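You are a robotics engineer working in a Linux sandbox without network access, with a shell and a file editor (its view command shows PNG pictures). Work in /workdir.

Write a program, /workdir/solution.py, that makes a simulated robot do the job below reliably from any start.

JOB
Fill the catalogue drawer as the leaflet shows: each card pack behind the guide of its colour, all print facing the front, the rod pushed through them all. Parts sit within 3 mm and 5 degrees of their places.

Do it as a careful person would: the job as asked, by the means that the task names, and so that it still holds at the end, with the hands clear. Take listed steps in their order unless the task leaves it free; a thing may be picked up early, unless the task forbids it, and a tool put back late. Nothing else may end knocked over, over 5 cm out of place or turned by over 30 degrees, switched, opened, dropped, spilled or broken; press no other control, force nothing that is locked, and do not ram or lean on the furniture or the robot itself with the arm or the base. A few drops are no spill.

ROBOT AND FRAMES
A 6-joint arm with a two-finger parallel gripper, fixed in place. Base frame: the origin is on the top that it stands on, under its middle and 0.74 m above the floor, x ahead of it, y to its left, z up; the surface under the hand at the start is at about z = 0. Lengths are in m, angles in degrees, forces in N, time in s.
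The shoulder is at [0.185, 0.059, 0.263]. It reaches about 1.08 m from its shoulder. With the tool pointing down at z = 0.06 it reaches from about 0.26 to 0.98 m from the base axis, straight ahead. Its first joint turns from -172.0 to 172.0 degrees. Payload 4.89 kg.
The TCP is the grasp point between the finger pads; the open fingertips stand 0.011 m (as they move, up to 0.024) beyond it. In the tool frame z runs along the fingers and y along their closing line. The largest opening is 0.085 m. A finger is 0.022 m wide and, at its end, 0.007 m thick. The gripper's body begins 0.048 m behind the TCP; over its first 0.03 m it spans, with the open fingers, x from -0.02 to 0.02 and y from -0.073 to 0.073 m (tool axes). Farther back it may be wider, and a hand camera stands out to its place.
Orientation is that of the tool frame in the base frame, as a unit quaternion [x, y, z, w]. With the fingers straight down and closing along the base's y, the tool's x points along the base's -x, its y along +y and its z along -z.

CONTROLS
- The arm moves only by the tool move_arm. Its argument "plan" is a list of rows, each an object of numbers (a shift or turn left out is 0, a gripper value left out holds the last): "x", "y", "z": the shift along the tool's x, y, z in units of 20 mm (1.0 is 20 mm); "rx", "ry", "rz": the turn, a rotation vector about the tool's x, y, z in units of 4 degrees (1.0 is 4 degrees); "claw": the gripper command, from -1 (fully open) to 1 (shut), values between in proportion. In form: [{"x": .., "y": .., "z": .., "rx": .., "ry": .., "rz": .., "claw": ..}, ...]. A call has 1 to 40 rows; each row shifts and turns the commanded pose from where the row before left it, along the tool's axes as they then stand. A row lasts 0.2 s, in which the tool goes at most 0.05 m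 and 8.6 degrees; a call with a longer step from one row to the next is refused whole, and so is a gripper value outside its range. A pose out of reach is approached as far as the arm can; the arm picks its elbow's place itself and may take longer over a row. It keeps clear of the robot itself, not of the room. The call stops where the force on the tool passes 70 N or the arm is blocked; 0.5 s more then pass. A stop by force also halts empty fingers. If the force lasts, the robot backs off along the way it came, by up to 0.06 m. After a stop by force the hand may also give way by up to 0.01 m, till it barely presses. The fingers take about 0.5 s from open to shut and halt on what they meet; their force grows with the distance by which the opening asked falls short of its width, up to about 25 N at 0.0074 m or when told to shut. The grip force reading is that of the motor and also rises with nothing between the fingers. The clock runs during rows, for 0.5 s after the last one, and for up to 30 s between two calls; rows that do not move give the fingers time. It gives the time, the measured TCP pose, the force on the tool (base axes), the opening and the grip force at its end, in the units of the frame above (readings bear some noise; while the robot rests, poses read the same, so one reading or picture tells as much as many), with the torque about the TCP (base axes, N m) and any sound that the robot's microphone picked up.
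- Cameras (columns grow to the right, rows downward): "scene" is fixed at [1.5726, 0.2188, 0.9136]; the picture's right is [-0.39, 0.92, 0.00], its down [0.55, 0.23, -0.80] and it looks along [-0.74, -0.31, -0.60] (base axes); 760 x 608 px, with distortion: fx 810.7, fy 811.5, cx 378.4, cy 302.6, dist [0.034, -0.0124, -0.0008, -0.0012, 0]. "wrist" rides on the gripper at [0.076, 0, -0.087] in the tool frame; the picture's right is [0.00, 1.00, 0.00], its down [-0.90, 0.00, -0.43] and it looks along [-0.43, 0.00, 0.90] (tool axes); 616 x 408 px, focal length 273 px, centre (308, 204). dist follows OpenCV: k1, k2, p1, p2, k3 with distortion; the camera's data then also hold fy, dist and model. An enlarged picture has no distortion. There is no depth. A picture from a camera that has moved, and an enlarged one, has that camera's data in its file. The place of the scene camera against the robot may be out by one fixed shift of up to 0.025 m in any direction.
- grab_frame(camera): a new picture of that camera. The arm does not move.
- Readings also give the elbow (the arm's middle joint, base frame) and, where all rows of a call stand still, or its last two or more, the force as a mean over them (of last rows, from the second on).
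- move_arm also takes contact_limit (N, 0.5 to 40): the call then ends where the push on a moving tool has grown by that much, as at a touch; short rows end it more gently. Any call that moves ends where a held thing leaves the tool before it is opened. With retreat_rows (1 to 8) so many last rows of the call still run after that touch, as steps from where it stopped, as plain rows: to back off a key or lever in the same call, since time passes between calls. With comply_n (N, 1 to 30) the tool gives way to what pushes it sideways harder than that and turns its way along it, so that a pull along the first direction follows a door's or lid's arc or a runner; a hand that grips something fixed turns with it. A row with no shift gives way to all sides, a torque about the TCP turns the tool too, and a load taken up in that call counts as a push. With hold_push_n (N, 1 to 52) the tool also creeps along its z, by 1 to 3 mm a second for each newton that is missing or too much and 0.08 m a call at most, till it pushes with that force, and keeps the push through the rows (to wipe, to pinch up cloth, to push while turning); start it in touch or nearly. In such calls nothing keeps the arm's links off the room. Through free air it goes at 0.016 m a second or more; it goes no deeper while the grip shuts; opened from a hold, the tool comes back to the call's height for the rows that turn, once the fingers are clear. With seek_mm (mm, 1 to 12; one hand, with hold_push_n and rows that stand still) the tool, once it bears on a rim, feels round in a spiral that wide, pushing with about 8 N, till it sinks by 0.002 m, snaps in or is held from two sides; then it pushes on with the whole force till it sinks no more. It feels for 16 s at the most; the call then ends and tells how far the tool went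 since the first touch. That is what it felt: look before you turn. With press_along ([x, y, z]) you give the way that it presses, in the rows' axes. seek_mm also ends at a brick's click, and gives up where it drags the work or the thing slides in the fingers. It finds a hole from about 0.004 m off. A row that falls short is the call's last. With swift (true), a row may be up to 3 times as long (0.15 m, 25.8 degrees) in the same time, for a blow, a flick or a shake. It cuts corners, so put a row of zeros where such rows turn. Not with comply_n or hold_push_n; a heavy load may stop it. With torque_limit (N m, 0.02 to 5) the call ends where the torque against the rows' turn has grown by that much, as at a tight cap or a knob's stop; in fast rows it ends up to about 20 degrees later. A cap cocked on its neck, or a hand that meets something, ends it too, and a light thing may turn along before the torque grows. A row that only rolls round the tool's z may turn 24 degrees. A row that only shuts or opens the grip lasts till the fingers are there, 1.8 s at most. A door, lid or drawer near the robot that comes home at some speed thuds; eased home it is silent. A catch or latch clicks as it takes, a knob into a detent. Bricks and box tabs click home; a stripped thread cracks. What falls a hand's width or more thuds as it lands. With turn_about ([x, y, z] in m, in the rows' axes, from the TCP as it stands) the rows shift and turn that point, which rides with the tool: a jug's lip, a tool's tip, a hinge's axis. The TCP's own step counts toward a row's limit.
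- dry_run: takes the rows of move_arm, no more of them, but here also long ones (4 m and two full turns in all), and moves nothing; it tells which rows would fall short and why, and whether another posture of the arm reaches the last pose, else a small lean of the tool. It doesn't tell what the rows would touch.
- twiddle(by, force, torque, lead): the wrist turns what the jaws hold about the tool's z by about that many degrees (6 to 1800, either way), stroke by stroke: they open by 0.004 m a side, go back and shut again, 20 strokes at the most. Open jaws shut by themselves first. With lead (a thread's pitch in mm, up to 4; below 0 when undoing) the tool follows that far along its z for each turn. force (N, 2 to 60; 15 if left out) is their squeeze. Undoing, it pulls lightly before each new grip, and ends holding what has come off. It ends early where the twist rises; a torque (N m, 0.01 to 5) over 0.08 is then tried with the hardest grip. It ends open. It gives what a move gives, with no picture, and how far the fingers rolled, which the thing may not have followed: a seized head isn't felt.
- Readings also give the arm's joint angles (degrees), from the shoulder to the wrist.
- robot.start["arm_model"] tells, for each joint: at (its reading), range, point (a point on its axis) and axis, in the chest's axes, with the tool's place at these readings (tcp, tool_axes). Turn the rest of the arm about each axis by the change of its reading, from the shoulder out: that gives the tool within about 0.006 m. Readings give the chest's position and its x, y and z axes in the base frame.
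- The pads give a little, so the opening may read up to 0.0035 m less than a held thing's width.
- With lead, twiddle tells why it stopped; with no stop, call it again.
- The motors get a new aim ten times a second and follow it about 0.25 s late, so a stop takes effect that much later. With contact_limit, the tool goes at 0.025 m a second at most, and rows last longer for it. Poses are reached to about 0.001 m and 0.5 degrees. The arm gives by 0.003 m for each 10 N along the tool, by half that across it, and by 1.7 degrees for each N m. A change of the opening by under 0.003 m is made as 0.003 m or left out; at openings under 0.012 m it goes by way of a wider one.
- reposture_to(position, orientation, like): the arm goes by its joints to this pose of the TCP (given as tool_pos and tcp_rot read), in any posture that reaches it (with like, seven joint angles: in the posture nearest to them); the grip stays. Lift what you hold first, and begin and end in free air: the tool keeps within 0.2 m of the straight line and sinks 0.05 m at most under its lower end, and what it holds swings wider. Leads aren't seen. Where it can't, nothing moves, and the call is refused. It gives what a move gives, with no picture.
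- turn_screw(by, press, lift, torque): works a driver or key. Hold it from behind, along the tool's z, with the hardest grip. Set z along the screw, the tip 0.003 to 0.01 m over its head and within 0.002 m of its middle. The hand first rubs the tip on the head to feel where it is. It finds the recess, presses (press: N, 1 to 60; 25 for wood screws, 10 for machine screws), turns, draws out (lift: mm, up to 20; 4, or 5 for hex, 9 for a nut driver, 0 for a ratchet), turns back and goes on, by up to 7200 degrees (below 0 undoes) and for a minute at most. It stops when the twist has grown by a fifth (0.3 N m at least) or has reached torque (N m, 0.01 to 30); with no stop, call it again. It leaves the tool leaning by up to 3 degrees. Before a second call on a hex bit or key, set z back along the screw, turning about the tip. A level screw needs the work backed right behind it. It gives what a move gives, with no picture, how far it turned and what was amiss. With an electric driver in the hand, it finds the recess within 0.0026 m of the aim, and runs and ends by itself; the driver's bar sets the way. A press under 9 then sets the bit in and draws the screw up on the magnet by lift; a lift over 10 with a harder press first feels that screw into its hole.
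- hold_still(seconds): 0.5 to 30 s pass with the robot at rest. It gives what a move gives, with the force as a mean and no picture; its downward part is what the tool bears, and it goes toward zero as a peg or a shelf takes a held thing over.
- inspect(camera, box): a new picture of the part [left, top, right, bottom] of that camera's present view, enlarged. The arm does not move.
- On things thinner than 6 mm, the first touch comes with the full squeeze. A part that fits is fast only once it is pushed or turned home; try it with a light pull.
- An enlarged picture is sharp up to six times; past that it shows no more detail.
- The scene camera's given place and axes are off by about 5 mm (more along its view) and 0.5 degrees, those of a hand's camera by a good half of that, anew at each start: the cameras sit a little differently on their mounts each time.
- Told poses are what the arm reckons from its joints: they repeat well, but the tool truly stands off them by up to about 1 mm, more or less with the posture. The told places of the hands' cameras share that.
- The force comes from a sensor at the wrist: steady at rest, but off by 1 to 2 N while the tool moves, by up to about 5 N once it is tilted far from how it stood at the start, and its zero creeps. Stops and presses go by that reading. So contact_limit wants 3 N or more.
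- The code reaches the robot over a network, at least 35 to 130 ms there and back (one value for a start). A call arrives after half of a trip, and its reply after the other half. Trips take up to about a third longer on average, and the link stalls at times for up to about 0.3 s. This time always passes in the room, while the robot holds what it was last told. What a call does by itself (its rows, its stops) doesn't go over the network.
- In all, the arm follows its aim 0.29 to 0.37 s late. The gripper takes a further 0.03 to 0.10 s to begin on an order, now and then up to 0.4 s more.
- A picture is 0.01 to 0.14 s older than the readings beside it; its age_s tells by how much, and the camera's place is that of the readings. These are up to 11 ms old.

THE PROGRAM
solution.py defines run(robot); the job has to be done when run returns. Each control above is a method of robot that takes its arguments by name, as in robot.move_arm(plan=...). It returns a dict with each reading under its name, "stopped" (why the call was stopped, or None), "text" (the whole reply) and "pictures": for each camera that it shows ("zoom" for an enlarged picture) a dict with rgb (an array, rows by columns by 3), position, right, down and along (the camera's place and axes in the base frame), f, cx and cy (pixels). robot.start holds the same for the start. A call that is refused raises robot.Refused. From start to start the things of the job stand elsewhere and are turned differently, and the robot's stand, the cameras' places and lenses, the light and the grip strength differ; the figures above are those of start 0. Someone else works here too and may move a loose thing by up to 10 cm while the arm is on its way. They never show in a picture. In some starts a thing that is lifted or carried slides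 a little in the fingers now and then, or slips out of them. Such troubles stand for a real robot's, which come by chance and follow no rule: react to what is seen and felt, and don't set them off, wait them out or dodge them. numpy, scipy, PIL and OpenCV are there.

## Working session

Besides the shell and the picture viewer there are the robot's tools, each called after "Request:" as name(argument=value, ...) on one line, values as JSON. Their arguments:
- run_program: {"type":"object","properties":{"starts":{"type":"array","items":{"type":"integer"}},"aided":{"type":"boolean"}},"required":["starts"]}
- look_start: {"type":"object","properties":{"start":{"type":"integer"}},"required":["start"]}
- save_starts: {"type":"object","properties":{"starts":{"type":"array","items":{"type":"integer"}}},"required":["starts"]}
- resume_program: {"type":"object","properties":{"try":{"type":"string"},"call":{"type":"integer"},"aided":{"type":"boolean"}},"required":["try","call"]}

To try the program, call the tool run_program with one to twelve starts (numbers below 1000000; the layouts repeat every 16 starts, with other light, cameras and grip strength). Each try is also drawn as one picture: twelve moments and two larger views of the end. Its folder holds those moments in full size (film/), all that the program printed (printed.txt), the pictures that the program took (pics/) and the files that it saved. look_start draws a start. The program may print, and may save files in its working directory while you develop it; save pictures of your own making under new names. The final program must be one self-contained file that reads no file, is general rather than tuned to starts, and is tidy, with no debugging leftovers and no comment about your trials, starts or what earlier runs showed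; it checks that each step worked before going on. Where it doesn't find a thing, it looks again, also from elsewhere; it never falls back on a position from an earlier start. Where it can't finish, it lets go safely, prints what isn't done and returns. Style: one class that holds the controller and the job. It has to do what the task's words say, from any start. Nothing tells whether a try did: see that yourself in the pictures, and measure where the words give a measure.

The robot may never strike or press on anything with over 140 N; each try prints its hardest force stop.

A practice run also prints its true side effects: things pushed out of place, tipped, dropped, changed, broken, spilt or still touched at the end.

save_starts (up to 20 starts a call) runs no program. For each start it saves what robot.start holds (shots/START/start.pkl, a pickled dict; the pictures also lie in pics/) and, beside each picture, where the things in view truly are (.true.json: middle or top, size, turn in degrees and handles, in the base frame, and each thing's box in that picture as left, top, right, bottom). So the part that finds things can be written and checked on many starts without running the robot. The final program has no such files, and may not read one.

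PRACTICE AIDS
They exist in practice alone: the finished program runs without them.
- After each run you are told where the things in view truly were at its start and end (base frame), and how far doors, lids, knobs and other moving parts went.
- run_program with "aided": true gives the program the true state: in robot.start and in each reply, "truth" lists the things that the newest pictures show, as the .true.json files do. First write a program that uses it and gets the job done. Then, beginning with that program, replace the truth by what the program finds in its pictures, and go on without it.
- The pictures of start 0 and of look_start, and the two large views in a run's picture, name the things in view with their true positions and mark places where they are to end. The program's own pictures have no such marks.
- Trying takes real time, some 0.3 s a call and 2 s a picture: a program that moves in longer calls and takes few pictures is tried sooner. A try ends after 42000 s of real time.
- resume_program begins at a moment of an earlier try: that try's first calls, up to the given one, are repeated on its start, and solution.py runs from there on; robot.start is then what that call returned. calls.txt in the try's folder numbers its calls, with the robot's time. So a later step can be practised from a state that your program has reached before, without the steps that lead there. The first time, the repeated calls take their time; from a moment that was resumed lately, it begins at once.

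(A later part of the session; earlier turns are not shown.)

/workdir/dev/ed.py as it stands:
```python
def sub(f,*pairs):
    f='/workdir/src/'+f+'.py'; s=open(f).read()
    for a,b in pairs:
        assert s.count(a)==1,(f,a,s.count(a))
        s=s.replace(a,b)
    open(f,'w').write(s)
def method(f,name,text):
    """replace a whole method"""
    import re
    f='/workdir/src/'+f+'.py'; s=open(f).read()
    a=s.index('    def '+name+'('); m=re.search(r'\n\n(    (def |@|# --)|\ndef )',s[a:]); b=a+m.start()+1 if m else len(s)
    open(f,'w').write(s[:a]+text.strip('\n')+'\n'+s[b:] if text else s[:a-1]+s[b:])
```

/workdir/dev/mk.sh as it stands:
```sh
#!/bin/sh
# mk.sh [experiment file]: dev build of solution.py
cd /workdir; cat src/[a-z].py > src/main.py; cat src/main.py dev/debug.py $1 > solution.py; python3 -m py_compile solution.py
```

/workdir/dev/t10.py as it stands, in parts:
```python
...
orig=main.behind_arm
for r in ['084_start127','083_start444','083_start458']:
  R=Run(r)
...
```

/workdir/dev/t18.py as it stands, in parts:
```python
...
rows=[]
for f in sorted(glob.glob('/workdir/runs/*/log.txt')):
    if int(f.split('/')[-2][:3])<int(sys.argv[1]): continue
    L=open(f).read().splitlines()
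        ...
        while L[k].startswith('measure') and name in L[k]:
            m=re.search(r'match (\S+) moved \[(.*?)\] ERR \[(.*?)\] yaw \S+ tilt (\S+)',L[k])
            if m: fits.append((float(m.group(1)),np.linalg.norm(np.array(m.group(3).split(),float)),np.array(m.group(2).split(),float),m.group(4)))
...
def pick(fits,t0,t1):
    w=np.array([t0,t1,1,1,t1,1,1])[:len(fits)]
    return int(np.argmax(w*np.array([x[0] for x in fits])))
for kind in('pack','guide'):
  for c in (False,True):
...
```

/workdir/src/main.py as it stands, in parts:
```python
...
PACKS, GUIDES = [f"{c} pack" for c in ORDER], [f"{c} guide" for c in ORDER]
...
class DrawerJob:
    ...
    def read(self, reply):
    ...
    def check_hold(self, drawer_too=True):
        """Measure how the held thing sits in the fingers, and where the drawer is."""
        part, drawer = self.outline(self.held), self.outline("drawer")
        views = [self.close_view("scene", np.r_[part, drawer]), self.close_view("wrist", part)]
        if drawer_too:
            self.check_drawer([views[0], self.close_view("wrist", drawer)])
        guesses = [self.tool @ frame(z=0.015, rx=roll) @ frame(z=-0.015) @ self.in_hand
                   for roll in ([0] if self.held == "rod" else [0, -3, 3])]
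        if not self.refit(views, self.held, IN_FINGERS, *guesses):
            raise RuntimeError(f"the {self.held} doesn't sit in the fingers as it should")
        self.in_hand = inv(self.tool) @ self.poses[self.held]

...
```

```bash
cd /workdir/dev; python3 - <<'E' | sed 's/np.float64//g; s/np.int64//g' | cut -c1-200
s=open('t18.py').read().split("for kind in")[0].replace("int(sys.argv[1])","40")
exec(s)
rows=[r for r in rows if r[0] not in('083_start444','083_start458','084_start127','075_start230')]
for r in rows:
    a,b=pick(r[4],1.04,1),pick(r[4],1.2,1)
    if abs(r[4][a][1]-r[4][b][1])>.7: print(*r[:4],'ratio %.3f'%(r[4][a][0]/r[4][0][0]),'BETTER' if r[4][b][1]<r[4][a][1] else 'worse',[(x[0],round(x[1],1)) for x in r[4]][:4],r[4][a][2])
E
```

```text
2219
040_start49 391 blue guide False ratio 1.058 BETTER [(0.86, (0.7)), (0.87, (0.7)), (0.91, (2.9)), (0.85, (7.5))] [ 2.72  2.13  2.7   1.42 -1.85 -0.06]
040_start49 400 blue guide True ratio 1.045 worse [(0.89, (2.9)), (0.89, (2.8)), (0.74, (7.9)), (0.93, (1.3))] [-3.35 -2.14 -2.21 -1.25  2.58 -0.04]
041_start61 305 blue guide False ratio 1.190 worse [(0.79, (3.1)), (0.94, (2.0)), (0.86, (1.6)), (0.8, (3.6))] [-2.04  0.2   1.73 -0.04  0.    0.07]
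041_start84 193 orange guide True ratio 1.068 worse [(0.88, (3.6)), (0.93, (2.7)), (0.94, (1.8)), (0.86, (5.0))] [ 0.92  1.96 -1.02  1.79 -1.07  0.84]
055_start161 303 blue guide False ratio 1.148 worse [(0.81, (1.3)), (0.93, (0.6)), (0.8, (4.2)), (0.73, (4.1))] [-3.73 -0.35  0.31 -0.1   0.19 -0.16]
055_start161 398 yellow guide False ratio 1.099 worse [(0.81, (1.8)), (0.89, (0.9)), (0.88, (7.7)), (0.87, (4.4))] [-0.94 -0.07 -0.04 -0.1  -0.04  0.02]
055_start174 222 white guide False ratio 1.080 BETTER [(0.88, (1.9)), (0.89, (1.8)), (0.95, (3.6)), (0.82, (4.1))] [ 3.06  1.83  2.93  0.91 -2.54  0.79]
055_start175 399 yellow guide False ratio 1.106 worse [(0.85, (1.8)), (0.94, (0.8)), (0.85, (4.9)), (0.85, (7.1))] [-1.95  0.12  0.58  0.3   0.01 -0.08]
064_start163 671 green guide False ratio 1.047 BETTER [(0.85, (2.0)), (0.85, (1.8)), (0.81, (0.7)), (0.89, (6.2))] [ 1.16 -0.11 -2.58  0.56 -0.22  0.88]
064_start163 680 green guide True ratio 1.090 worse [(0.78, (5.3)), (0.78, (5.3)), (0.85, (1.3)), (0.78, (8.7))] [-1.25 -0.15  2.48 -0.94  0.39 -0.86]
073_start217 148 orange guide False ratio 1.165 worse [(0.79, (2.3)), (0.92, (1.4)), (0.85, (5.8)), (0.9, (2.2))] [-1.84  0.91  1.39  0.04  0.1  -0.5 ]
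073_start217 449 yellow guide False ratio 1.195 worse [(0.77, (2.2)), (0.92, (1.3)), (0.83, (5.7)), (0.92, (2.1))] [-1.73  1.29  1.54  0.09  0.42 -0.54]
075_start219 512 blue guide False ratio 1.120 worse [(0.83, (1.8)), (0.93, (0.9)), (0.85, (3.7)), (0.75, (2.7))] [-1.25  0.29  1.05  0.02  0.02 -0.03]
075_start225 158 orange guide False ratio 1.094 worse [(0.85, (2.4)), (0.93, (1.3)), (0.81, (4.3)), (0.76, (4.8))] [-2.24 -0.18  1.13  0.04 -0.08 -0.14]
075_start225 255 white guide False ratio 1.110 worse [(0.82, (2.5)), (0.91, (1.7)), (0.77, (2.3)), (0.77, (4.7))] [-1.46 -0.43  0.64  0.05 -0.32 -0.04]
075_start225 346 blue guide False ratio 1.182 worse [(0.77, (2.6)), (0.91, (1.3)), (0.73, (2.1)), (0.61, (3.1))] [-2.35 -0.49  0.98 -0.11  0.11 -0.08]
075_start225 439 yellow guide False ratio 1.106 worse [(0.85, (2.4)), (0.94, (1.4)), (0.81, (3.8)), (0.86, (3.6))] [-2.17 -0.3   0.21 -0.06  0.11 -0.1 ]
075_start225 562 pink guide False ratio 1.184 worse [(0.76, (2.7)), (0.9, (0.8)), (0.76, (3.4)), (0.79, (7.2))] [-1.61 -0.04 -0.33  0.3  -0.14 -0.06]
075_start229 556 pink pack False ratio 1.057 BETTER [(0.7, (1.1)), (0.72, (5.8)), (0.56, (3.9)), (0.6, (5.0))] [ 6.8  -3.65  1.13 -2.97 -0.06 -0.03]
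075_start234 257 white guide True ratio 1.099 BETTER [(0.81, (1.4)), (0.85, (1.6)), (0.79, (0.6)), (0.89, (6.5))] [ 2.37 -0.29 -2.72 -2.16 -0.15 -0.45]
077_start225 403 yellow guide False ratio 1.143 worse [(0.84, (2.9)), (0.96, (1.7)), (0.77, (4.5)), (0.84, (11.3))] [-2.05 -0.73  0.12  0.04 -0.41 -0.09]
084_start400 501 yellow guide True ratio 1.187 BETTER [(0.8, (0.3)), (0.95, (1.1)), (0.77, (2.0)), (0.9, (2.1))] [-2.19  0.34  1.58  0.09  1.48 -0.05]
084_start402 686 green guide False ratio 1.185 worse [(0.81, (2.6)), (0.96, (0.7)), (0.88, (6.0)), (0.8, (8.5))] [-2.84 -0.23 -0.21 -0.01  0.16 -0.12]
087_start300 711 green guide True ratio 1.059 BETTER [(0.85, (1.2)), (0.9, (6.2)), (0.83, (3.8)), (0.72, (5.5))] [ 2.27 -0.16 -4.66 -0.14  0.57  0.19]
089_start312 155 orange guide False ratio 1.044 worse [(0.9, (2.0)), (0.94, (0.6)), (0.82, (3.9)), (0.84, (6.6))] [-0.34 -0.3  -0.42  0.23  0.28 -0.13]
089_start314 335 blue guide False ratio 1.045 BETTER [(0.89, (1.9)), (0.89, (2.0)), (0.93, (3.8)), (0.82, (7.5))] [ 4.02  2.95  2.42  1.4  -3.17  0.64]
089_start316 723 green guide True ratio 1.072 worse [(0.83, (1.3)), (0.86, (1.1)), (0.72, (4.3)), (0.89, (0.5))] [-0.24  2.05 -0.02  0.74 -0.06 -0.42]
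089_start316 732 green guide False ratio 1.048 BETTER [(0.84, (0.5)), (0.85, (0.4)), (0.8, (1.5)), (0.88, (5.3))] [ 3.22  0.6  -3.07  1.89 -0.92  0.65]
```

```bash
cd /workdir/dev; python3 - <<'E' | sed 's/np.float64//g; s/np.int64//g' | cut -c1-200
s=open('t18.py').read().split("for kind in")[0].replace("int(sys.argv[1])","30")
exec(s)
rows=[r for r in rows if r[0] not in('083_start444','083_start458','084_start127','075_start230')]
import functools
rd=functools.lru_cache(None)(lambda d:open('/workdir/runs/'+d+'/log.txt').read().splitlines())
al={True:[],False:[]}
for r in rows:
    a,b=[np.array(x.split(),float) for x in re.findall(r'\[(.*?)\]',rd(r[0])[r[1]])]
    al[r[3]].append(a[3])
    if abs(a[3])>1.5:
        k=pick(r[4],1.04,1)
        print(*r[:4],'hand y/roll',a[[1,3]],'seat y/roll/pitch',b[[1,3,4]],'true tilt',r[4][0][3],k,[(x[0],round(x[1],1)) for x in r[4]][:4])
for c in al: print(c,np.percentile(np.abs(al[c]),[50,90,99]))
E
```

```text
2244
038_start77 91 blue pack False hand y/roll [-2.45 -6.18] seat y/roll/pitch [ 7.3   6.39 -0.44] true tilt 6 6 [(0.46, (3.0)), (0.5, (3.2)), (0.48, (5.1)), (0.65, (2.2))]
040_start47 614 green guide True hand y/roll [1.82 3.4 ] seat y/roll/pitch [-3.49 -3.51 -0.92] true tilt 2 2 [(0.81, (1.6)), (0.86, (1.8)), (0.89, (1.6)), (0.74, (3.8))]
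040_start49 391 blue guide False hand y/roll [0.46 1.54] seat y/roll/pitch [-1.76 -1.39 -1.85] true tilt 0 2 [(0.86, (0.7)), (0.87, (0.7)), (0.91, (2.9)), (0.85, (7.5))]
055_start174 222 white guide False hand y/roll [0.92 1.83] seat y/roll/pitch [-3.16 -2.03 -2.74] true tilt 0 2 [(0.88, (1.9)), (0.89, (1.8)), (0.95, (3.6)), (0.82, (4.1))]
055_start174 231 white guide True hand y/roll [0.92 1.84] seat y/roll/pitch [-1.04 -0.01  0.44] true tilt 3 0 [(0.96, (3.6)), (0.96, (2.9)), (0.78, (7.2)), (0.95, (2.4))]
064_start163 671 green guide False hand y/roll [ 1.75 -2.32] seat y/roll/pitch [-5.95 -2.45 -0.36] true tilt 0 3 [(0.85, (2.0)), (0.85, (1.8)), (0.81, (0.7)), (0.89, (6.2))]
075_start234 238 white guide False hand y/roll [-0.48 -1.73] seat y/roll/pitch [ 1.85  1.74 -0.44] true tilt 0 3 [(0.84, (1.3)), (0.84, (1.3)), (0.71, (2.1)), (0.88, (1.8))]
075_start234 257 white guide True hand y/roll [ 2.67 -2.07] seat y/roll/pitch [ 4.68  1.08 -0.43] true tilt 1 3 [(0.81, (1.4)), (0.85, (1.6)), (0.79, (0.6)), (0.89, (6.5))]
075_start234 342 blue pack False hand y/roll [-0.56 -2.32] seat y/roll/pitch [2.51 2.29 0.16] true tilt 2 3 [(0.5, (2.5)), (0.84, (0.5)), (0.6, (3.0)), (0.85, (0.4))]
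084_start404 122 orange pack False hand y/roll [0.69 1.61] seat y/roll/pitch [-2.21 -1.58 -0.17] true tilt 1 0 [(0.83, (1.0)), (0.84, (1.0)), (0.85, (0.9)), (0.6, (2.6))]
084_start408 271 white guide True hand y/roll [ 2.11 -2.22] seat y/roll/pitch [ 5.1   1.7  -0.14] true tilt 0 3 [(0.5, (5.0)), (0.91, (0.9)), (0.91, (1.1)), (0.93, (5.0))]
089_start314 335 blue guide False hand y/roll [0.94 1.61] seat y/roll/pitch [-1.88 -1.51 -3.38] true tilt 0 2 [(0.89, (1.9)), (0.89, (2.0)), (0.93, (3.8)), (0.82, (7.5))]
089_start314 344 blue guide True hand y/roll [0.72 1.64] seat y/roll/pitch [-0.74  0.01  0.62] true tilt 3 1 [(0.92, (2.7)), (0.96, (3.2)), (0.74, (5.8)), (0.8, (5.6))]
089_start316 723 green guide True hand y/roll [-1.65 -2.14] seat y/roll/pitch [-2.93 -2.66  0.07] true tilt 1 3 [(0.83, (1.3)), (0.86, (1.1)), (0.72, (4.3)), (0.89, (0.5))]
089_start316 732 green guide False hand y/roll [ 1.08 -3.26] seat y/roll/pitch [-7.17 -3.64 -1.02] true tilt 1 3 [(0.84, (0.5)), (0.85, (0.4)), (0.8, (1.5)), (0.88, (5.3))]
089_start317 176 orange guide True hand y/roll [0.54 1.59] seat y/roll/pitch [-0.57 -0.5  -0.01] true tilt 1 0 [(0.96, (1.3)), (0.95, (1.6)), (0.85, (5.2)), (0.76, (8.5))]
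089_start317 191 orange guide False hand y/roll [0.6  1.78] seat y/roll/pitch [ 0.62  0.13 -0.25] true tilt 1 0 [(0.91, (1.3)), (0.91, (0.7)), (0.87, (5.8)), (0.73, (8.6))]
089_start317 200 orange guide True hand y/roll [0.81 1.73] seat y/roll/pitch [ 0.97  0.14 -0.61] true tilt 1 0 [(0.93, (1.0)), (0.94, (1.4)), (0.75, (2.7)), (0.8, (6.7))]
True [0.2  0.53 1.69]
False [0.16 0.55 1.21]
```

```bash
cd /workdir/dev; python3 - <<'E'
from ed import *
sub('c',('''for roll in ([0] if self.held == "rod" else [0, -3, 3])]''','''for roll in ([0, -3, 3] if self.held in PACKS else [0])]'''))
E
cd ..; sed -n "/> file_part \['pink pack/,/> file_part \['pink guide/p" runs/089_start313/log.txt | grep -v 'back ink' | sed -n '/GRASP/,$p' | cut -c1-200; echo; sed -n "/> file_part \['blue pack/,/> file_part \['blue guide/p" runs/089_start302/log.txt | grep -v 'back ink\|drawer' | sed -n '/CLOSE/,$p' | cut -c1-200; grep 'SITS yellow guide' runs/089_start313/log.txt; grep 'SITS white guide' runs/089_start302/log.txt
```

```text
GRASP pink pack [ 0.  0. 63.] tilt 0.0 dir 1.0
> pick ['pink pack'] (after call 239)
  #240 t=419 move 1  p=[ 875.3 -183.2  181.4] w=32.8 F=[0.4, -0.1, 0.5] M=[0.0, 0.05, 0.0]   
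  #241 t=426 move 27  p=[ 794.3 -240.2  127.1] w=32.8 F=[0.6, 0.3, 0.7] M=[-0.04, 0.09, 0.01]   
measure0 pink pack pics [242] match 0.96 moved [ 0.63  0.31  0.21 -0.    0.01 -0.01] ERR [-0.7  1.1  0.1] yaw -0.3 tilt 0 cpu 0.0
measure pink pack pics [242] match 0.96 moved [ 0.63  0.31  0.21 -0.    0.01 -0.  ] ERR [-0.7  1.1  0.1] yaw -0.3 tilt 0 cpu 0.0
CLOSE pink pack [ 0.  0. 63.] along [ 0. -0. -1.] dir 1.0
  #243 t=428 move 7 {'contact_limit': 4} p=[ 793.5 -238.7   86.9] w=32.8 F=[0.5, -0.1, 0.7] M=[0.01, 0.06, 0.02]   
  #244 t=429 move 1  p=[ 793.5 -238.7   87.1] w=24.0 F=[0.4, -0.5, 0.9] M=[0.1, 0.0, 0.02]   
  #245 t=431 move 5  p=[ 793.7 -239.2  111.4] w=24.0 F=[0.4, -0.5, -1.8] M=[0.07, 0.04, 0.0]   
  #246 t=433 move 7  p=[ 793.7 -238.7  212.6] w=24.0 F=[0.2, -0.2, -1.4] M=[0.02, 0.04, -0.02]   
  #247 t=438 move 25  p=[ 456.3 -348.3  212.4] w=24.0 F=[0.7, -0.1, -1.4] M=[0.02, 0.1, 0.01]   
measure0 drawer pics [248, 250] match 0.91 moved [0.02 0.08 0.13 0.02 0.01 0.01] ERR [0.3 0.7 0.1] yaw -0.0 tilt 0 cpu 0.0
measure drawer pics [248, 250] match 0.90 moved [0.02 0.08 0.13 0.02 0.01 0.01] ERR [0.3 0.7 0.1] yaw -0.0 tilt 0 cpu 0.2
measure0 pink pack pics [248, 249] match 0.95 moved [ 0.92 -0.03  0.73 -0.4  -0.42 -0.03] ERR [0.1 0.9 0.9] yaw -0.5 tilt 1 cpu 0.0
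measure pink pack pics [248, 249] match 0.95 moved [ 0.92 -0.02  0.74 -0.4  -0.42 -0.03] ERR [0.2 0.9 0.9] yaw -0.5 tilt 1 cpu 0.1
measure pink pack pics [248, 249] match 0.75 moved [ 2.22  0.9   1.58  0.47 -1.26 -0.1 ] ERR [-1.2  0.2  1.8] yaw -0.5 tilt 1 cpu 0.1
measure pink pack pics [248, 249] match 0.76 moved [ 0.7  -1.22  0.79 -1.43 -0.36  0.02] ERR [1.4 1.  0.9] yaw -0.4 tilt 1 cpu 0.1
HOLD pink pack tool in part [ -0.29   0.48 -86.03   0.38  -0.43  -0.03] vs seat [  0.66  -0.65 119.75  -0.71  -0.58  -0.41]
> lower_pack [] (after call 250)
  #251 t=444 move 27 {'contact_limit': 4} p=[ 456.1 -346.9  138.7] w=24.0 F=[0.4, -0.1, -0.9] M=[0.01, 0.07, 0.02] stopped in row 19: the force on the tool changed by as much as was asked; the command
    feel False vs seat [-1.64  0.43 46.04  0.17  0.    0.07]
! lower_pack: RuntimeError('the pink pack met something on its way down')
! file_part: RuntimeError('the pink pack met something on its way down')
  #252 t=446 move 6  p=[ 456.2 -347.5  230.2] w=24.0 F=[0.5, 0.0, -1.5] M=[0.0, 0.06, -0.01]   
> file_part ['pink pack'] (after call 252)
  #253 t=447 move 2  p=[ 455.8 -346.7  212.5] w=24.0 F=[0.4, -0.3, -0.9] M=[0.02, 0.06, 0.01]   
measure0 drawer pics [254, 256] match 0.91 moved [ 0.11  0.08  0.08  0.01  0.   -0.02] ERR [0.2 0.6 0.1] yaw -0.1 tilt 0 cpu 0.0
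measure drawer pics [254, 256] match 0.91 moved [ 0.11  0.08  0.08  0.01  0.   -0.02] ERR [0.2 0.6 0.1] yaw -0.1 tilt 0 cpu 0.2
measure0 pink pack pics [254, 255] match 0.96 moved [ 0.21 -0.07 -0.24 -0.04  0.17 -0.07] ERR [0.4 0.7 0.7] yaw -0.0 tilt 0 cpu 0.0
measure pink pack pics [254, 255] match 0.96 moved [ 0.21 -0.07 -0.24 -0.04  0.17 -0.07] ERR [0.4 0.7 0.7] yaw -0.0 tilt 0 cpu 0.1
measure pink pack pics [254, 255] match 0.73 moved [ 1.64  0.6   0.64  0.64 -0.75 -0.11] ERR [-1.2 -0.1  1.6] yaw -0.0 tilt 0 cpu 0.1
measure pink pack pics [254, 255] match 0.76 moved [-0.28 -1.17 -0.45 -0.99  0.41 -0.01] ERR [1.7 0.9 0.6] yaw 0.0 tilt 0 cpu 0.1
HOLD pink pack tool in part [ -0.75   0.47 -86.27   0.42  -0.27  -0.1 ] vs seat [ -1.69   0.16 119.65   0.14   0.16   0.02]
> lower_pack [] (after call 256)
  #257 t=452 move 27 {'contact_limit': 4} p=[ 456.3 -346.8  138.5] w=24.0 F=[0.5, -0.2, -1.0] M=[0.0, 0.06, 0.01] stopped in row 20: the force on the tool changed by as much as was asked; the commande
    feel False vs seat [-1.98  0.53 45.64  0.06  0.4   0.03]
! lower_pack: RuntimeError('the pink pack met something on its way down')
! file_part: RuntimeError('the pink pack met something on its way down')
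  #258 t=454 move 6  p=[ 456.2 -347.   229.4] w=24.0 F=[0.1, -0.1, -1.2] M=[0.01, 0.0, -0.01]   
  #259 t=461 move 25  p=[ 795.3 -239.3  136. ] w=24.0 F=[0.2, -0.2, -1.2] M=[0.01, -0.01, 0.01]   
  #260 t=466 move 21 {'contact_limit': 4} p=[ 794.8 -240.3   87.1] w=24.0 F=[0.6, -0.5, 1.0] M=[0.13, 0.08, 0.02] stopped in row 21: the force on the tool changed by as much as was asked; the commande
    feel False vs seat [-122.06  334.13   -5.73    0.48   -0.04  171.74]
> release [0.009] (after call 260)
  #261 t=467 move 1  p=[ 794.8 -240.3   87. ] w=33.2 F=[0.7, -0.2, 0.5] M=[0.04, 0.09, 0.02]   
  #262 t=468 move 5  p=[ 794.8 -240.1  112.2] w=33.2 F=[0.5, 0.2, 0.4] M=[-0.03, 0.06, 0.0]   
  #263 t=470 move 6  p=[ 795.3 -240.9  199.8] w=33.2 F=[0.5, -0.3, 0.2] M=[0.02, 0.05, -0.02]   
> file_part ['pink pack'] (after call 263)
> locate_fallen ['pink pack'] (after call 263)
  #264 t=472 move 1  p=[ 795.3 -240.9  199.7] w=85.1 F=[0.7, -0.2, 0.3] M=[0.01, 0.08, -0.01]   
  #265 t=473 move 4  p=[ 883.6 -217.   253.4] w=85.1 F=[0.6, -0.2, 0.7] M=[0.02, 0.07, 0.0]   
  #267 t=476 move 9  p=[ 692.2 -242.   253.3] w=85.1 F=[0.5, -0.4, 0.3] M=[0.04, 0.06, 0.01]   
  #269 t=480 move 15  p=[ 863.7 -339.8  252.1] w=85.1 F=[0.1, 0.0, 0.4] M=[-0.01, 0.01, 0.01]   
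search_fallen pink pack n 5 ERR [-3.2  5.9 10.5] yaw -2.9 tilt 0 cpu 0.5
search pink pack score 0.99 at [ 793.37 -240.22    0.  ] ERR [-1.6  0.8 -0.5] yaw 0.0 tilt 0 cpu 0.2
  #272 t=484 move 13  p=[ 829.5 -117.   170.6] w=85.1 F=[0.5, -0.7, 0.6] M=[0.1, 0.05, 0.01]   
  #274 t=487 move 13  p=[ 743.2 -141.   170.9] w=85.1 F=[0.8, 0.1, 0.2] M=[-0.01, 0.11, 0.01]   
  #276 t=489 move 5  p=[ 828.4 -279.2  170.3] w=85.1 F=[0.6, 0.3, 0.5] M=[-0.06, 0.08, 0.0]   
search_fallen pink pack n 5 ERR [-2.6  5.4 14.4] yaw -179.5 tilt 0 cpu 0.7
search pink pack score 0.82 at [ 792.66 -241.14    0.  ] ERR [-2.3 -0.1 -0.5] yaw 0.2 tilt 0 cpu 0.2
> fit_fallen ['pink pack'] (after call 278)
measure0 pink pack pics [273, 275, 277, 278] match 0.60 moved [ 0.14 -0.06  0.07  1.14  0.53  0.03] ERR [-1.5  0.2 -0.4] yaw 0.2 tilt 0 cpu 0.0
measure pink pack pics [273, 275, 277, 278] match 0.93 moved [ 0.8  -1.79  0.51  0.01  0.15 -0.4 ] ERR [-0.4  0.4  0. ] yaw -0.2 tilt 0 cpu 0.3
measure pink pack pics [273, 275, 277, 278] match 0.93 moved [ 1.    1.8  -0.51  0.01 -0.15  0.4 ] ERR [-0.4  0.4  0. ] yaw -0.2 tilt 0 cpu 0.3
measure pink pack pics [273, 275, 277, 278] match 0.93 moved [-0.99 -1.8  -0.51 -0.01  0.14  0.4 ] ERR [-0.4  0.4  0. ] yaw 179.8 tilt 0 cpu 0.3
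measure pink pack pics [273, 275, 277, 278] match 0.93 moved [-0.81  1.79  0.51 -0.01 -0.14 -0.4 ] ERR [-0.4  0.4  0. ] yaw 179.8 tilt 0 cpu 0.3
measure pink pack pics [273, 275, 277, 278] match 0.93 moved [ 4.76  1.17 14.25 10.21 -0.72  0.65] ERR [-0.4  0.4  0. ] yaw 179.8 tilt 0 cpu 0.3
measure pink pack pics [273, 275, 277, 278] match 0.93 moved [  3.9   12.13 -13.06  10.21   0.72  -0.65] ERR [-0.4  0.4  0. ] yaw 179.8 tilt 0 cpu 0.3
measure pink pack pics [273, 275, 277, 278] match 0.93 moved [ -3.89 -12.13 -13.06 -10.21  -0.72  -0.65] ERR [-0.4  0.4  0. ] yaw -0.2 tilt 0 cpu 0.3
measure pink pack pics [273, 275, 277, 278] match 0.93 moved [ -4.76  -1.17  14.25 -10.21   0.72   0.65] ERR [-0.4  0.4  0. ] yaw -0.2 tilt 0 cpu 0.3
measure pink pack pics [273, 275, 277, 278] match 0.33 moved [  0.61  -0.55 -11.61  -0.44  -1.71   0.5 ] ERR [-6.5  1.6  8.1] yaw 5.3 tilt 0 cpu 0.3
measure pink pack pics [273, 275, 277, 278] match 0.35 moved [ 4.35 -0.04  9.52 -0.33  4.42 -0.51] ERR [-5.3  9.6  6.9] yaw 4.5 tilt 0 cpu 0.3
measure pink pack pics [273, 275, 277, 278] match 0.31 moved [ 2.    0.06 11.73  0.54 -2.9  -0.52] ERR [-6.4  2.   7.9] yaw -175.0 tilt 0 cpu 0.3
measure pink pack pics [273, 275, 277, 278] match 0.34 moved [ -1.37   0.58 -11.21   0.49   2.46   0.52] ERR [-6.4  2.   8.3] yaw -174.9 tilt 0 cpu 0.3
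measure pink pack pics [273, 275, 277, 278] match 0.54 moved [ -0.74  11.04 -11.46   8.03   5.64   1.08] ERR [-7.7  1.7  2.2] yaw 179.8 tilt 0 cpu 0.3
measure pink pack pics [273, 275, 277, 278] match 0.93 moved [ 6.51  0.15 14.13 21.47 -5.73 -0.32] ERR [-0.4  0.4  0. ] yaw 179.8 tilt 0 cpu 0.3
measure pink pack pics [273, 275, 277, 278] match 0.93 moved [ -6.52  -0.15  14.13 -21.47   5.73  -0.32] ERR [-0.4  0.4  0. ] yaw -0.2 tilt 0 cpu 0.3
measure pink pack pics [273, 275, 277, 278] match 0.42 moved [  0.09  -0.67 -10.72   0.06  -5.45   1.43] ERR [-12.    2.2   5.2] yaw -0.2 tilt 0 cpu 0.3
measure pink pack pics [273, 275, 277, 278] match 0.93 moved [-8.74 -1.54 21.43 -6.73 12.87  0.73] ERR [-0.4  0.4  0. ] yaw -0.2 tilt 0 cpu 0.3
measure pink pack pics [273, 275, 277, 278] match 0.93 moved [  7.87  -7.27 -19.04  -6.73 -12.87  -0.73] ERR [-0.4  0.4  0. ] yaw -0.2 tilt 0 cpu 0.3
measure pink pack pics [273, 275, 277, 278] match 0.93 moved [ -7.87   7.27 -19.04   6.72  12.86  -0.73] ERR [-0.4  0.4  0. ] yaw 179.8 tilt 0 cpu 0.3
measure pink pack pics [273, 275, 277, 278] match 0.93 moved [  8.74   1.55  21.43   6.73 -12.87   0.73] ERR [-0.4  0.4  0. ] yaw 179.8 tilt 0 cpu 0.3
measure pink pack pics [273, 275, 277, 278] match 0.40 moved [  6.56   6.67 -11.42   5.05  -4.73  -0.45] ERR [-8.6  5.8  1.2] yaw 178.4 tilt 0 cpu 0.3
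measure pink pack pics [273, 275, 277, 278] match 0.93 moved [ 1.5   0.8  11.86 20.31  8.78 -0.83] ERR [-0.4  0.4  0. ] yaw 179.8 tilt 0 cpu 0.3
measure pink pack pics [273, 275, 277, 278] match 0.93 moved [ -1.5   -0.8   11.86 -20.32  -8.78  -0.83] ERR [-0.4  0.4  0. ] yaw -0.2 tilt 0 cpu 0.3
measure pink pack pics [273, 275, 277, 278] match 0.51 moved [-11.48  -9.    -9.43  -6.93   8.08  -0.14] ERR [-7.7  2.6  1.9] yaw -0.4 tilt 0 cpu 0.3
measure pink pack pics [273, 275, 277, 278] match 0.93 moved [-0.  0.  0.  0.  0.  0.] ERR [-0.4  0.4  0. ] yaw -0.2 tilt 0 cpu 0.3
measure pink pack pics [273, 275, 277, 278] match 0.93 moved [ 0. -0.  0. -0. -0.  0.] ERR [-0.4  0.4  0. ] yaw -0.2 tilt 0 cpu 0.3
measure pink pack pics [273, 275, 277, 278] match 0.93 moved [ 0. -0.  0. -0. -0. -0.] ERR [-0.4  0.4  0. ] yaw 179.8 tilt 0 cpu 0.3
measure pink pack pics [273, 275, 277, 278] match 0.93 moved [ 0.    0.   -0.    0.   -0.01  0.  ] ERR [-0.4  0.4  0. ] yaw 179.8 tilt 0 cpu 0.3
ink pink pack [[nan, 0.02, nan, nan], [0.48, nan, nan, 0.67]]
facing pink pack ERR [-0.4  0.4  0. ] yaw -0.2 tilt 0
< fit_fallen True
> take_part ['pink pack'] (after call 278)
GRASP pink pack [ 0.  0. 63.] tilt 0.0 dir 1.0
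> pick ['pink pack'] (after call 278)
  #279 t=501 move 1  p=[ 828.3 -278.8  170.2] w=33.2 F=[0.1, -0.1, 0.6] M=[-0.01, 0.01, 0.01]   
  #280 t=506 move 23  p=[ 794.8 -240.6  126.2] w=33.2 F=[0.2, 0.1, 0.7] M=[-0.02, 0.01, 0.01]   
measure0 pink pack pics [281] match 0.97 moved [ 0.46  0.34  0.14  0.   -0.01  0.05] ERR [-0.7  0.9  0.1] yaw -0.2 tilt 0 cpu 0.0
measure pink pack pics [281] match 0.97 moved [ 0.46  0.35  0.14  0.   -0.01  0.04] ERR [-0.7  0.9  0.1] yaw -0.2 tilt 0 cpu 0.1
CLOSE pink pack [ 0.  0. 63.] along [ 0. -0. -1.] dir 1.0
  #282 t=509 move 8 {'contact_limit': 4} p=[ 794.2 -239.5   86.6] w=33.2 F=[0.3, -0.2, 0.9] M=[0.02, 0.04, 0.02]   
  #283 t=510 move 1  p=[ 794.2 -239.5   86.7] w=24.0 F=[0.6, 0.0, 1.1] M=[0.01, 0.09, 0.04]   
  #284 t=512 move 5  p=[ 794.3 -240.   111.2] w=24.0 F=[0.7, -0.3, -1.4] M=[0.02, 0.07, 0.0]   
  #285 t=514 move 7  p=[ 794.5 -240.   212.8] w=24.0 F=[0.5, 0.2, -1.9] M=[-0.04, 0.07, 0.0]   
  #286 t=520 move 25  p=[ 456.2 -348.6  212.2] w=24.0 F=[0.3, 0.0, -1.2] M=[0.01, 0.04, 0.01]   
measure0 drawer pics [287, 289] match 0.91 moved [0.   0.05 0.06 0.02 0.   0.01] ERR [0.2 0.6 0.1] yaw -0.1 tilt 0 cpu 0.0
measure drawer pics [287, 289] match 0.91 moved [-0.    0.05  0.06  0.02  0.    0.01] ERR [0.2 0.6 0.1] yaw -0.1 tilt 0 cpu 0.2
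measure0 pink pack pics [287, 288] match 0.96 moved [ 0.28  0.03  0.64 -0.25 -0.18  0.02] ERR [0.4 0.4 0.6] yaw -0.2 tilt 0 cpu 0.0
measure pink pack pics [287, 288] match 0.96 moved [ 0.28  0.03  0.65 -0.25 -0.18  0.02] ERR [0.4 0.4 0.6] yaw -0.2 tilt 0 cpu 0.1
measure pink pack pics [287, 288] match 0.76 moved [ 1.43  1.04  1.36  0.67 -0.92 -0.03] ERR [-0.9 -0.3  1.3] yaw -0.2 tilt 0 cpu 0.1
measure pink pack pics [287, 288] match 0.75 moved [-0.56 -0.85  0.2  -1.05  0.31  0.03] ERR [1.9 0.8 0.2] yaw -0.2 tilt 0 cpu 0.1
HOLD pink pack tool in part [  0.03   0.37 -86.08   0.26  -0.16   0.03] vs seat [ -0.28   0.05 119.57  -0.19  -0.06  -0.18]
> lower_pack [] (after call 289)
  #290 t=527 move 27 {'contact_limit': 4} p=[ 456.5 -348.3  108.9] w=24.0 F=[-0.1, -0.1, -1.0] M=[0.01, -0.03, 0.02]   
    feel True vs seat [-0.62  0.33 16.27 -0.19 -0.06 -0.18]
  #291 t=528 move 2 {'contact_limit': 4} p=[ 455.7 -348.8  108.3] w=24.0 F=[0.6, -0.3, -0.9] M=[0.04, 0.07, 0.02]   
    feel True vs seat [-0.09 -0.45 15.67 -0.19 -0.06 -0.18]
> release [] (after call 291)
  #292 t=529 move 1  p=[ 456.1 -349.1  108.7] w=28.4 F=[0.2, -0.1, 0.5] M=[0.01, 0.02, -0.01]   
  #293 t=531 move 5  p=[ 456.1 -349.1  133.4] w=28.4 F=[0.6, -0.2, 0.3] M=[0.0, 0.07, 0.0]   
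  #294 t=532 move 5  p=[ 456.  -349.1  199.5] w=28.4 F=[0.4, -0.3, 0.5] M=[0.05, 0.06, 0.0]   
measure0 pink pack pics [295, 296] match 0.93 moved [ 0.17 -0.57  0.23 -0.45 -0.12 -0.19] ERR [-0.  -0.1  0.3] yaw -0.2 tilt 0 cpu 0.0
measure pink pack pics [295, 296] match 0.93 moved [ 0.13 -0.58  0.19 -0.42 -0.09 -0.23] ERR [-0.1 -0.1  0.2] yaw -0.3 tilt 0 cpu 0.1
SITS pink pack True [ 0.09 -0.28  0.23 -0.45 -0.12 -0.19]
> file_part ['pink guide'] (after call 296)

CLOSE blue pack [50.  0. 63.] along [ 0. -0. -1.] dir 1.0
  #188 t=357 move 9 {'contact_limit': 4} p=[ 833.8 -482.6   86.9] w=32.9 F=[0.4, -0.3, -0.1] M=[0.03, 0.07, -0.01]   
  #189 t=358 move 1  p=[ 833.6 -482.6   87. ] w=23.9 F=[-0.2, -0.8, 0.6] M=[0.09, 0.11, -0.02]   
  #190 t=360 move 5  p=[ 830.3 -480.9  112.3] w=23.9 F=[0.8, -0.7, -2.2] M=[0.04, 0.19, -0.03]   
  #191 t=362 move 7  p=[ 816.4 -472.5  213.4] w=23.9 F=[0.3, -0.8, -2.3] M=[0.05, 0.13, -0.02]   
  #192 t=365 move 11  p=[ 500.4 -471.9  212.4] w=23.9 F=[0.6, -0.7, -2.0] M=[0.0, 0.07, -0.01]   
measure0 blue pack pics [193, 194] match 0.86 moved [-1.02  0.27  0.98  0.01  0.31 -0.12] ERR [0.6 1.1 1.1] yaw 0.3 tilt 0 cpu 0.0
measure blue pack pics [193, 194] match 0.86 moved [-1.    0.24  0.97 -0.03  0.29 -0.1 ] ERR [0.6 1.1 1.1] yaw 0.3 tilt 0 cpu 0.1
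measure blue pack pics [193, 194] match 0.66 moved [-0.39  1.09  0.7   0.66 -0.08  0.19] ERR [-0.7  0.5  0.8] yaw 0.6 tilt 0 cpu 0.1
measure blue pack pics [193, 194] match 0.82 moved [-1.39 -2.04  1.22 -1.9   0.57 -0.33] ERR [1.2 1.4 1.3] yaw 0.1 tilt 0 cpu 0.1
HOLD blue pack tool in part [ 50.58   0.16 -86.01  -0.01   0.3   -0.11] vs seat [ -0.52  -0.25 120.03   0.02   0.19  -0.23]
> lower_pack [] (after call 195)
  #196 t=370 move 27 {'contact_limit': 4} p=[ 501.3 -472.5  138.6] w=23.9 F=[0.5, -0.3, 0.4] M=[0.0, 0.08, 0.0] stopped in row 19: the force on the tool changed by as much as was asked; the commanded 
    feel False vs seat [ 0.26  0.02 46.23  0.02  0.19  0.26]
! lower_pack: RuntimeError('the blue pack met something on its way down')
! file_part: RuntimeError('the blue pack met something on its way down')
  #197 t=372 move 6  p=[ 500.4 -472.7  229.9] w=23.9 F=[0.7, -0.8, -2.4] M=[0.02, 0.09, -0.01]   
> file_part ['blue pack'] (after call 197)
  #198 t=373 move 2  p=[ 500.4 -472.8  213. ] w=23.9 F=[0.4, -0.3, -1.1] M=[-0.05, 0.05, 0.01]   
measure0 blue pack pics [199, 200] match 0.51 moved [ 1.41 -0.48 -0.81 -0.27 -0.85  0.28] ERR [0.  1.2 2.9] yaw 0.0 tilt 3 cpu 0.0
measure blue pack pics [199, 200] match 0.89 moved [ 3.79  0.11 -2.91  0.07 -3.11 -0.08] ERR [0.5 0.4 0.7] yaw -0.3 tilt 3 cpu 0.1
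measure blue pack pics [199, 200] match 0.69 moved [ 4.32  0.66 -3.16  0.39 -3.42  0.04] ERR [-0.9 -0.2  0.5] yaw -0.0 tilt 3 cpu 0.1
measure blue pack pics [199, 200] match 0.71 moved [ 3.29 -0.71 -2.72 -0.55 -2.8  -0.02] ERR [1.9 1.  1. ] yaw -0.4 tilt 3 cpu 0.1
HOLD blue pack tool in part [ 51.55   0.09 -86.25  -0.08  -2.81  -0.19] vs seat [  4.15  -0.71 117.62   0.11  -2.92   0.17]
> lower_pack [] (after call 201)
  #202 t=381 move 27 {'contact_limit': 4} p=[ 501.4 -473.7  110.3] w=23.9 F=[0.9, -0.5, -1.5] M=[-0.04, 0.12, 0.0]   
    feel True vs seat [ 1.04  0.15 17.29  0.2  -0.16  0.16]
  #203 t=382 move 3 {'contact_limit': 4} p=[ 500.9 -472.6  109.7] w=23.9 F=[0.2, -0.7, -2.0] M=[0.0, 0.03, -0.01]   
    feel True vs seat [-0.13 -0.14 16.69  0.2  -0.16  0.16]
> release [] (after call 203)
  #204 t=383 move 1  p=[ 500.9 -472.6  109.7] w=27.6 F=[0.3, -0.6, -0.3] M=[0.07, 0.05, -0.01]   
  #205 t=385 move 5  p=[ 501.1 -472.4  134.1] w=27.6 F=[0.7, -0.7, -0.7] M=[0.07, 0.1, -0.03]   
  #206 t=387 move 5  p=[ 500.7 -472.3  200.4] w=27.6 F=[0.1, -0.4, -0.8] M=[0.02, 0.0, -0.02]   
measure0 blue pack pics [207, 208] match 0.96 moved [ 1.17 -1.01  0.28 -0.43 -0.11  0.12] ERR [0.5 0.6 0.4] yaw -0.4 tilt 0 cpu 0.0
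measure blue pack pics [207, 208] match 0.96 moved [ 1.16 -1.02  0.28 -0.43 -0.1   0.11] ERR [0.5 0.6 0.4] yaw -0.4 tilt 0 cpu 0.1
SITS blue pack True [ 1.1  -0.73  0.28 -0.43 -0.11  0.12]
> file_part ['blue guide'] (after call 208)
SITS yellow guide True [ 0.46 -0.3   0.3  -0.49 -0.36  0.18]
SITS yellow guide True [ 1.08 -0.1  -0.59  0.93  0.47 -0.18]
SITS white guide True [ 0.09 -0.34  1.02 -0.1  -0.15  0.12]
SITS white guide True [ 0.02 -0.12  0.62  0.29  0.   -0.03]
```

```bash
cd /workdir; sh dev/mk.sh; cp src/main.py dev/solution_v90.py; rm -rf src_v90; cp -r src src_v90; echo ok
```

```text
ok
```

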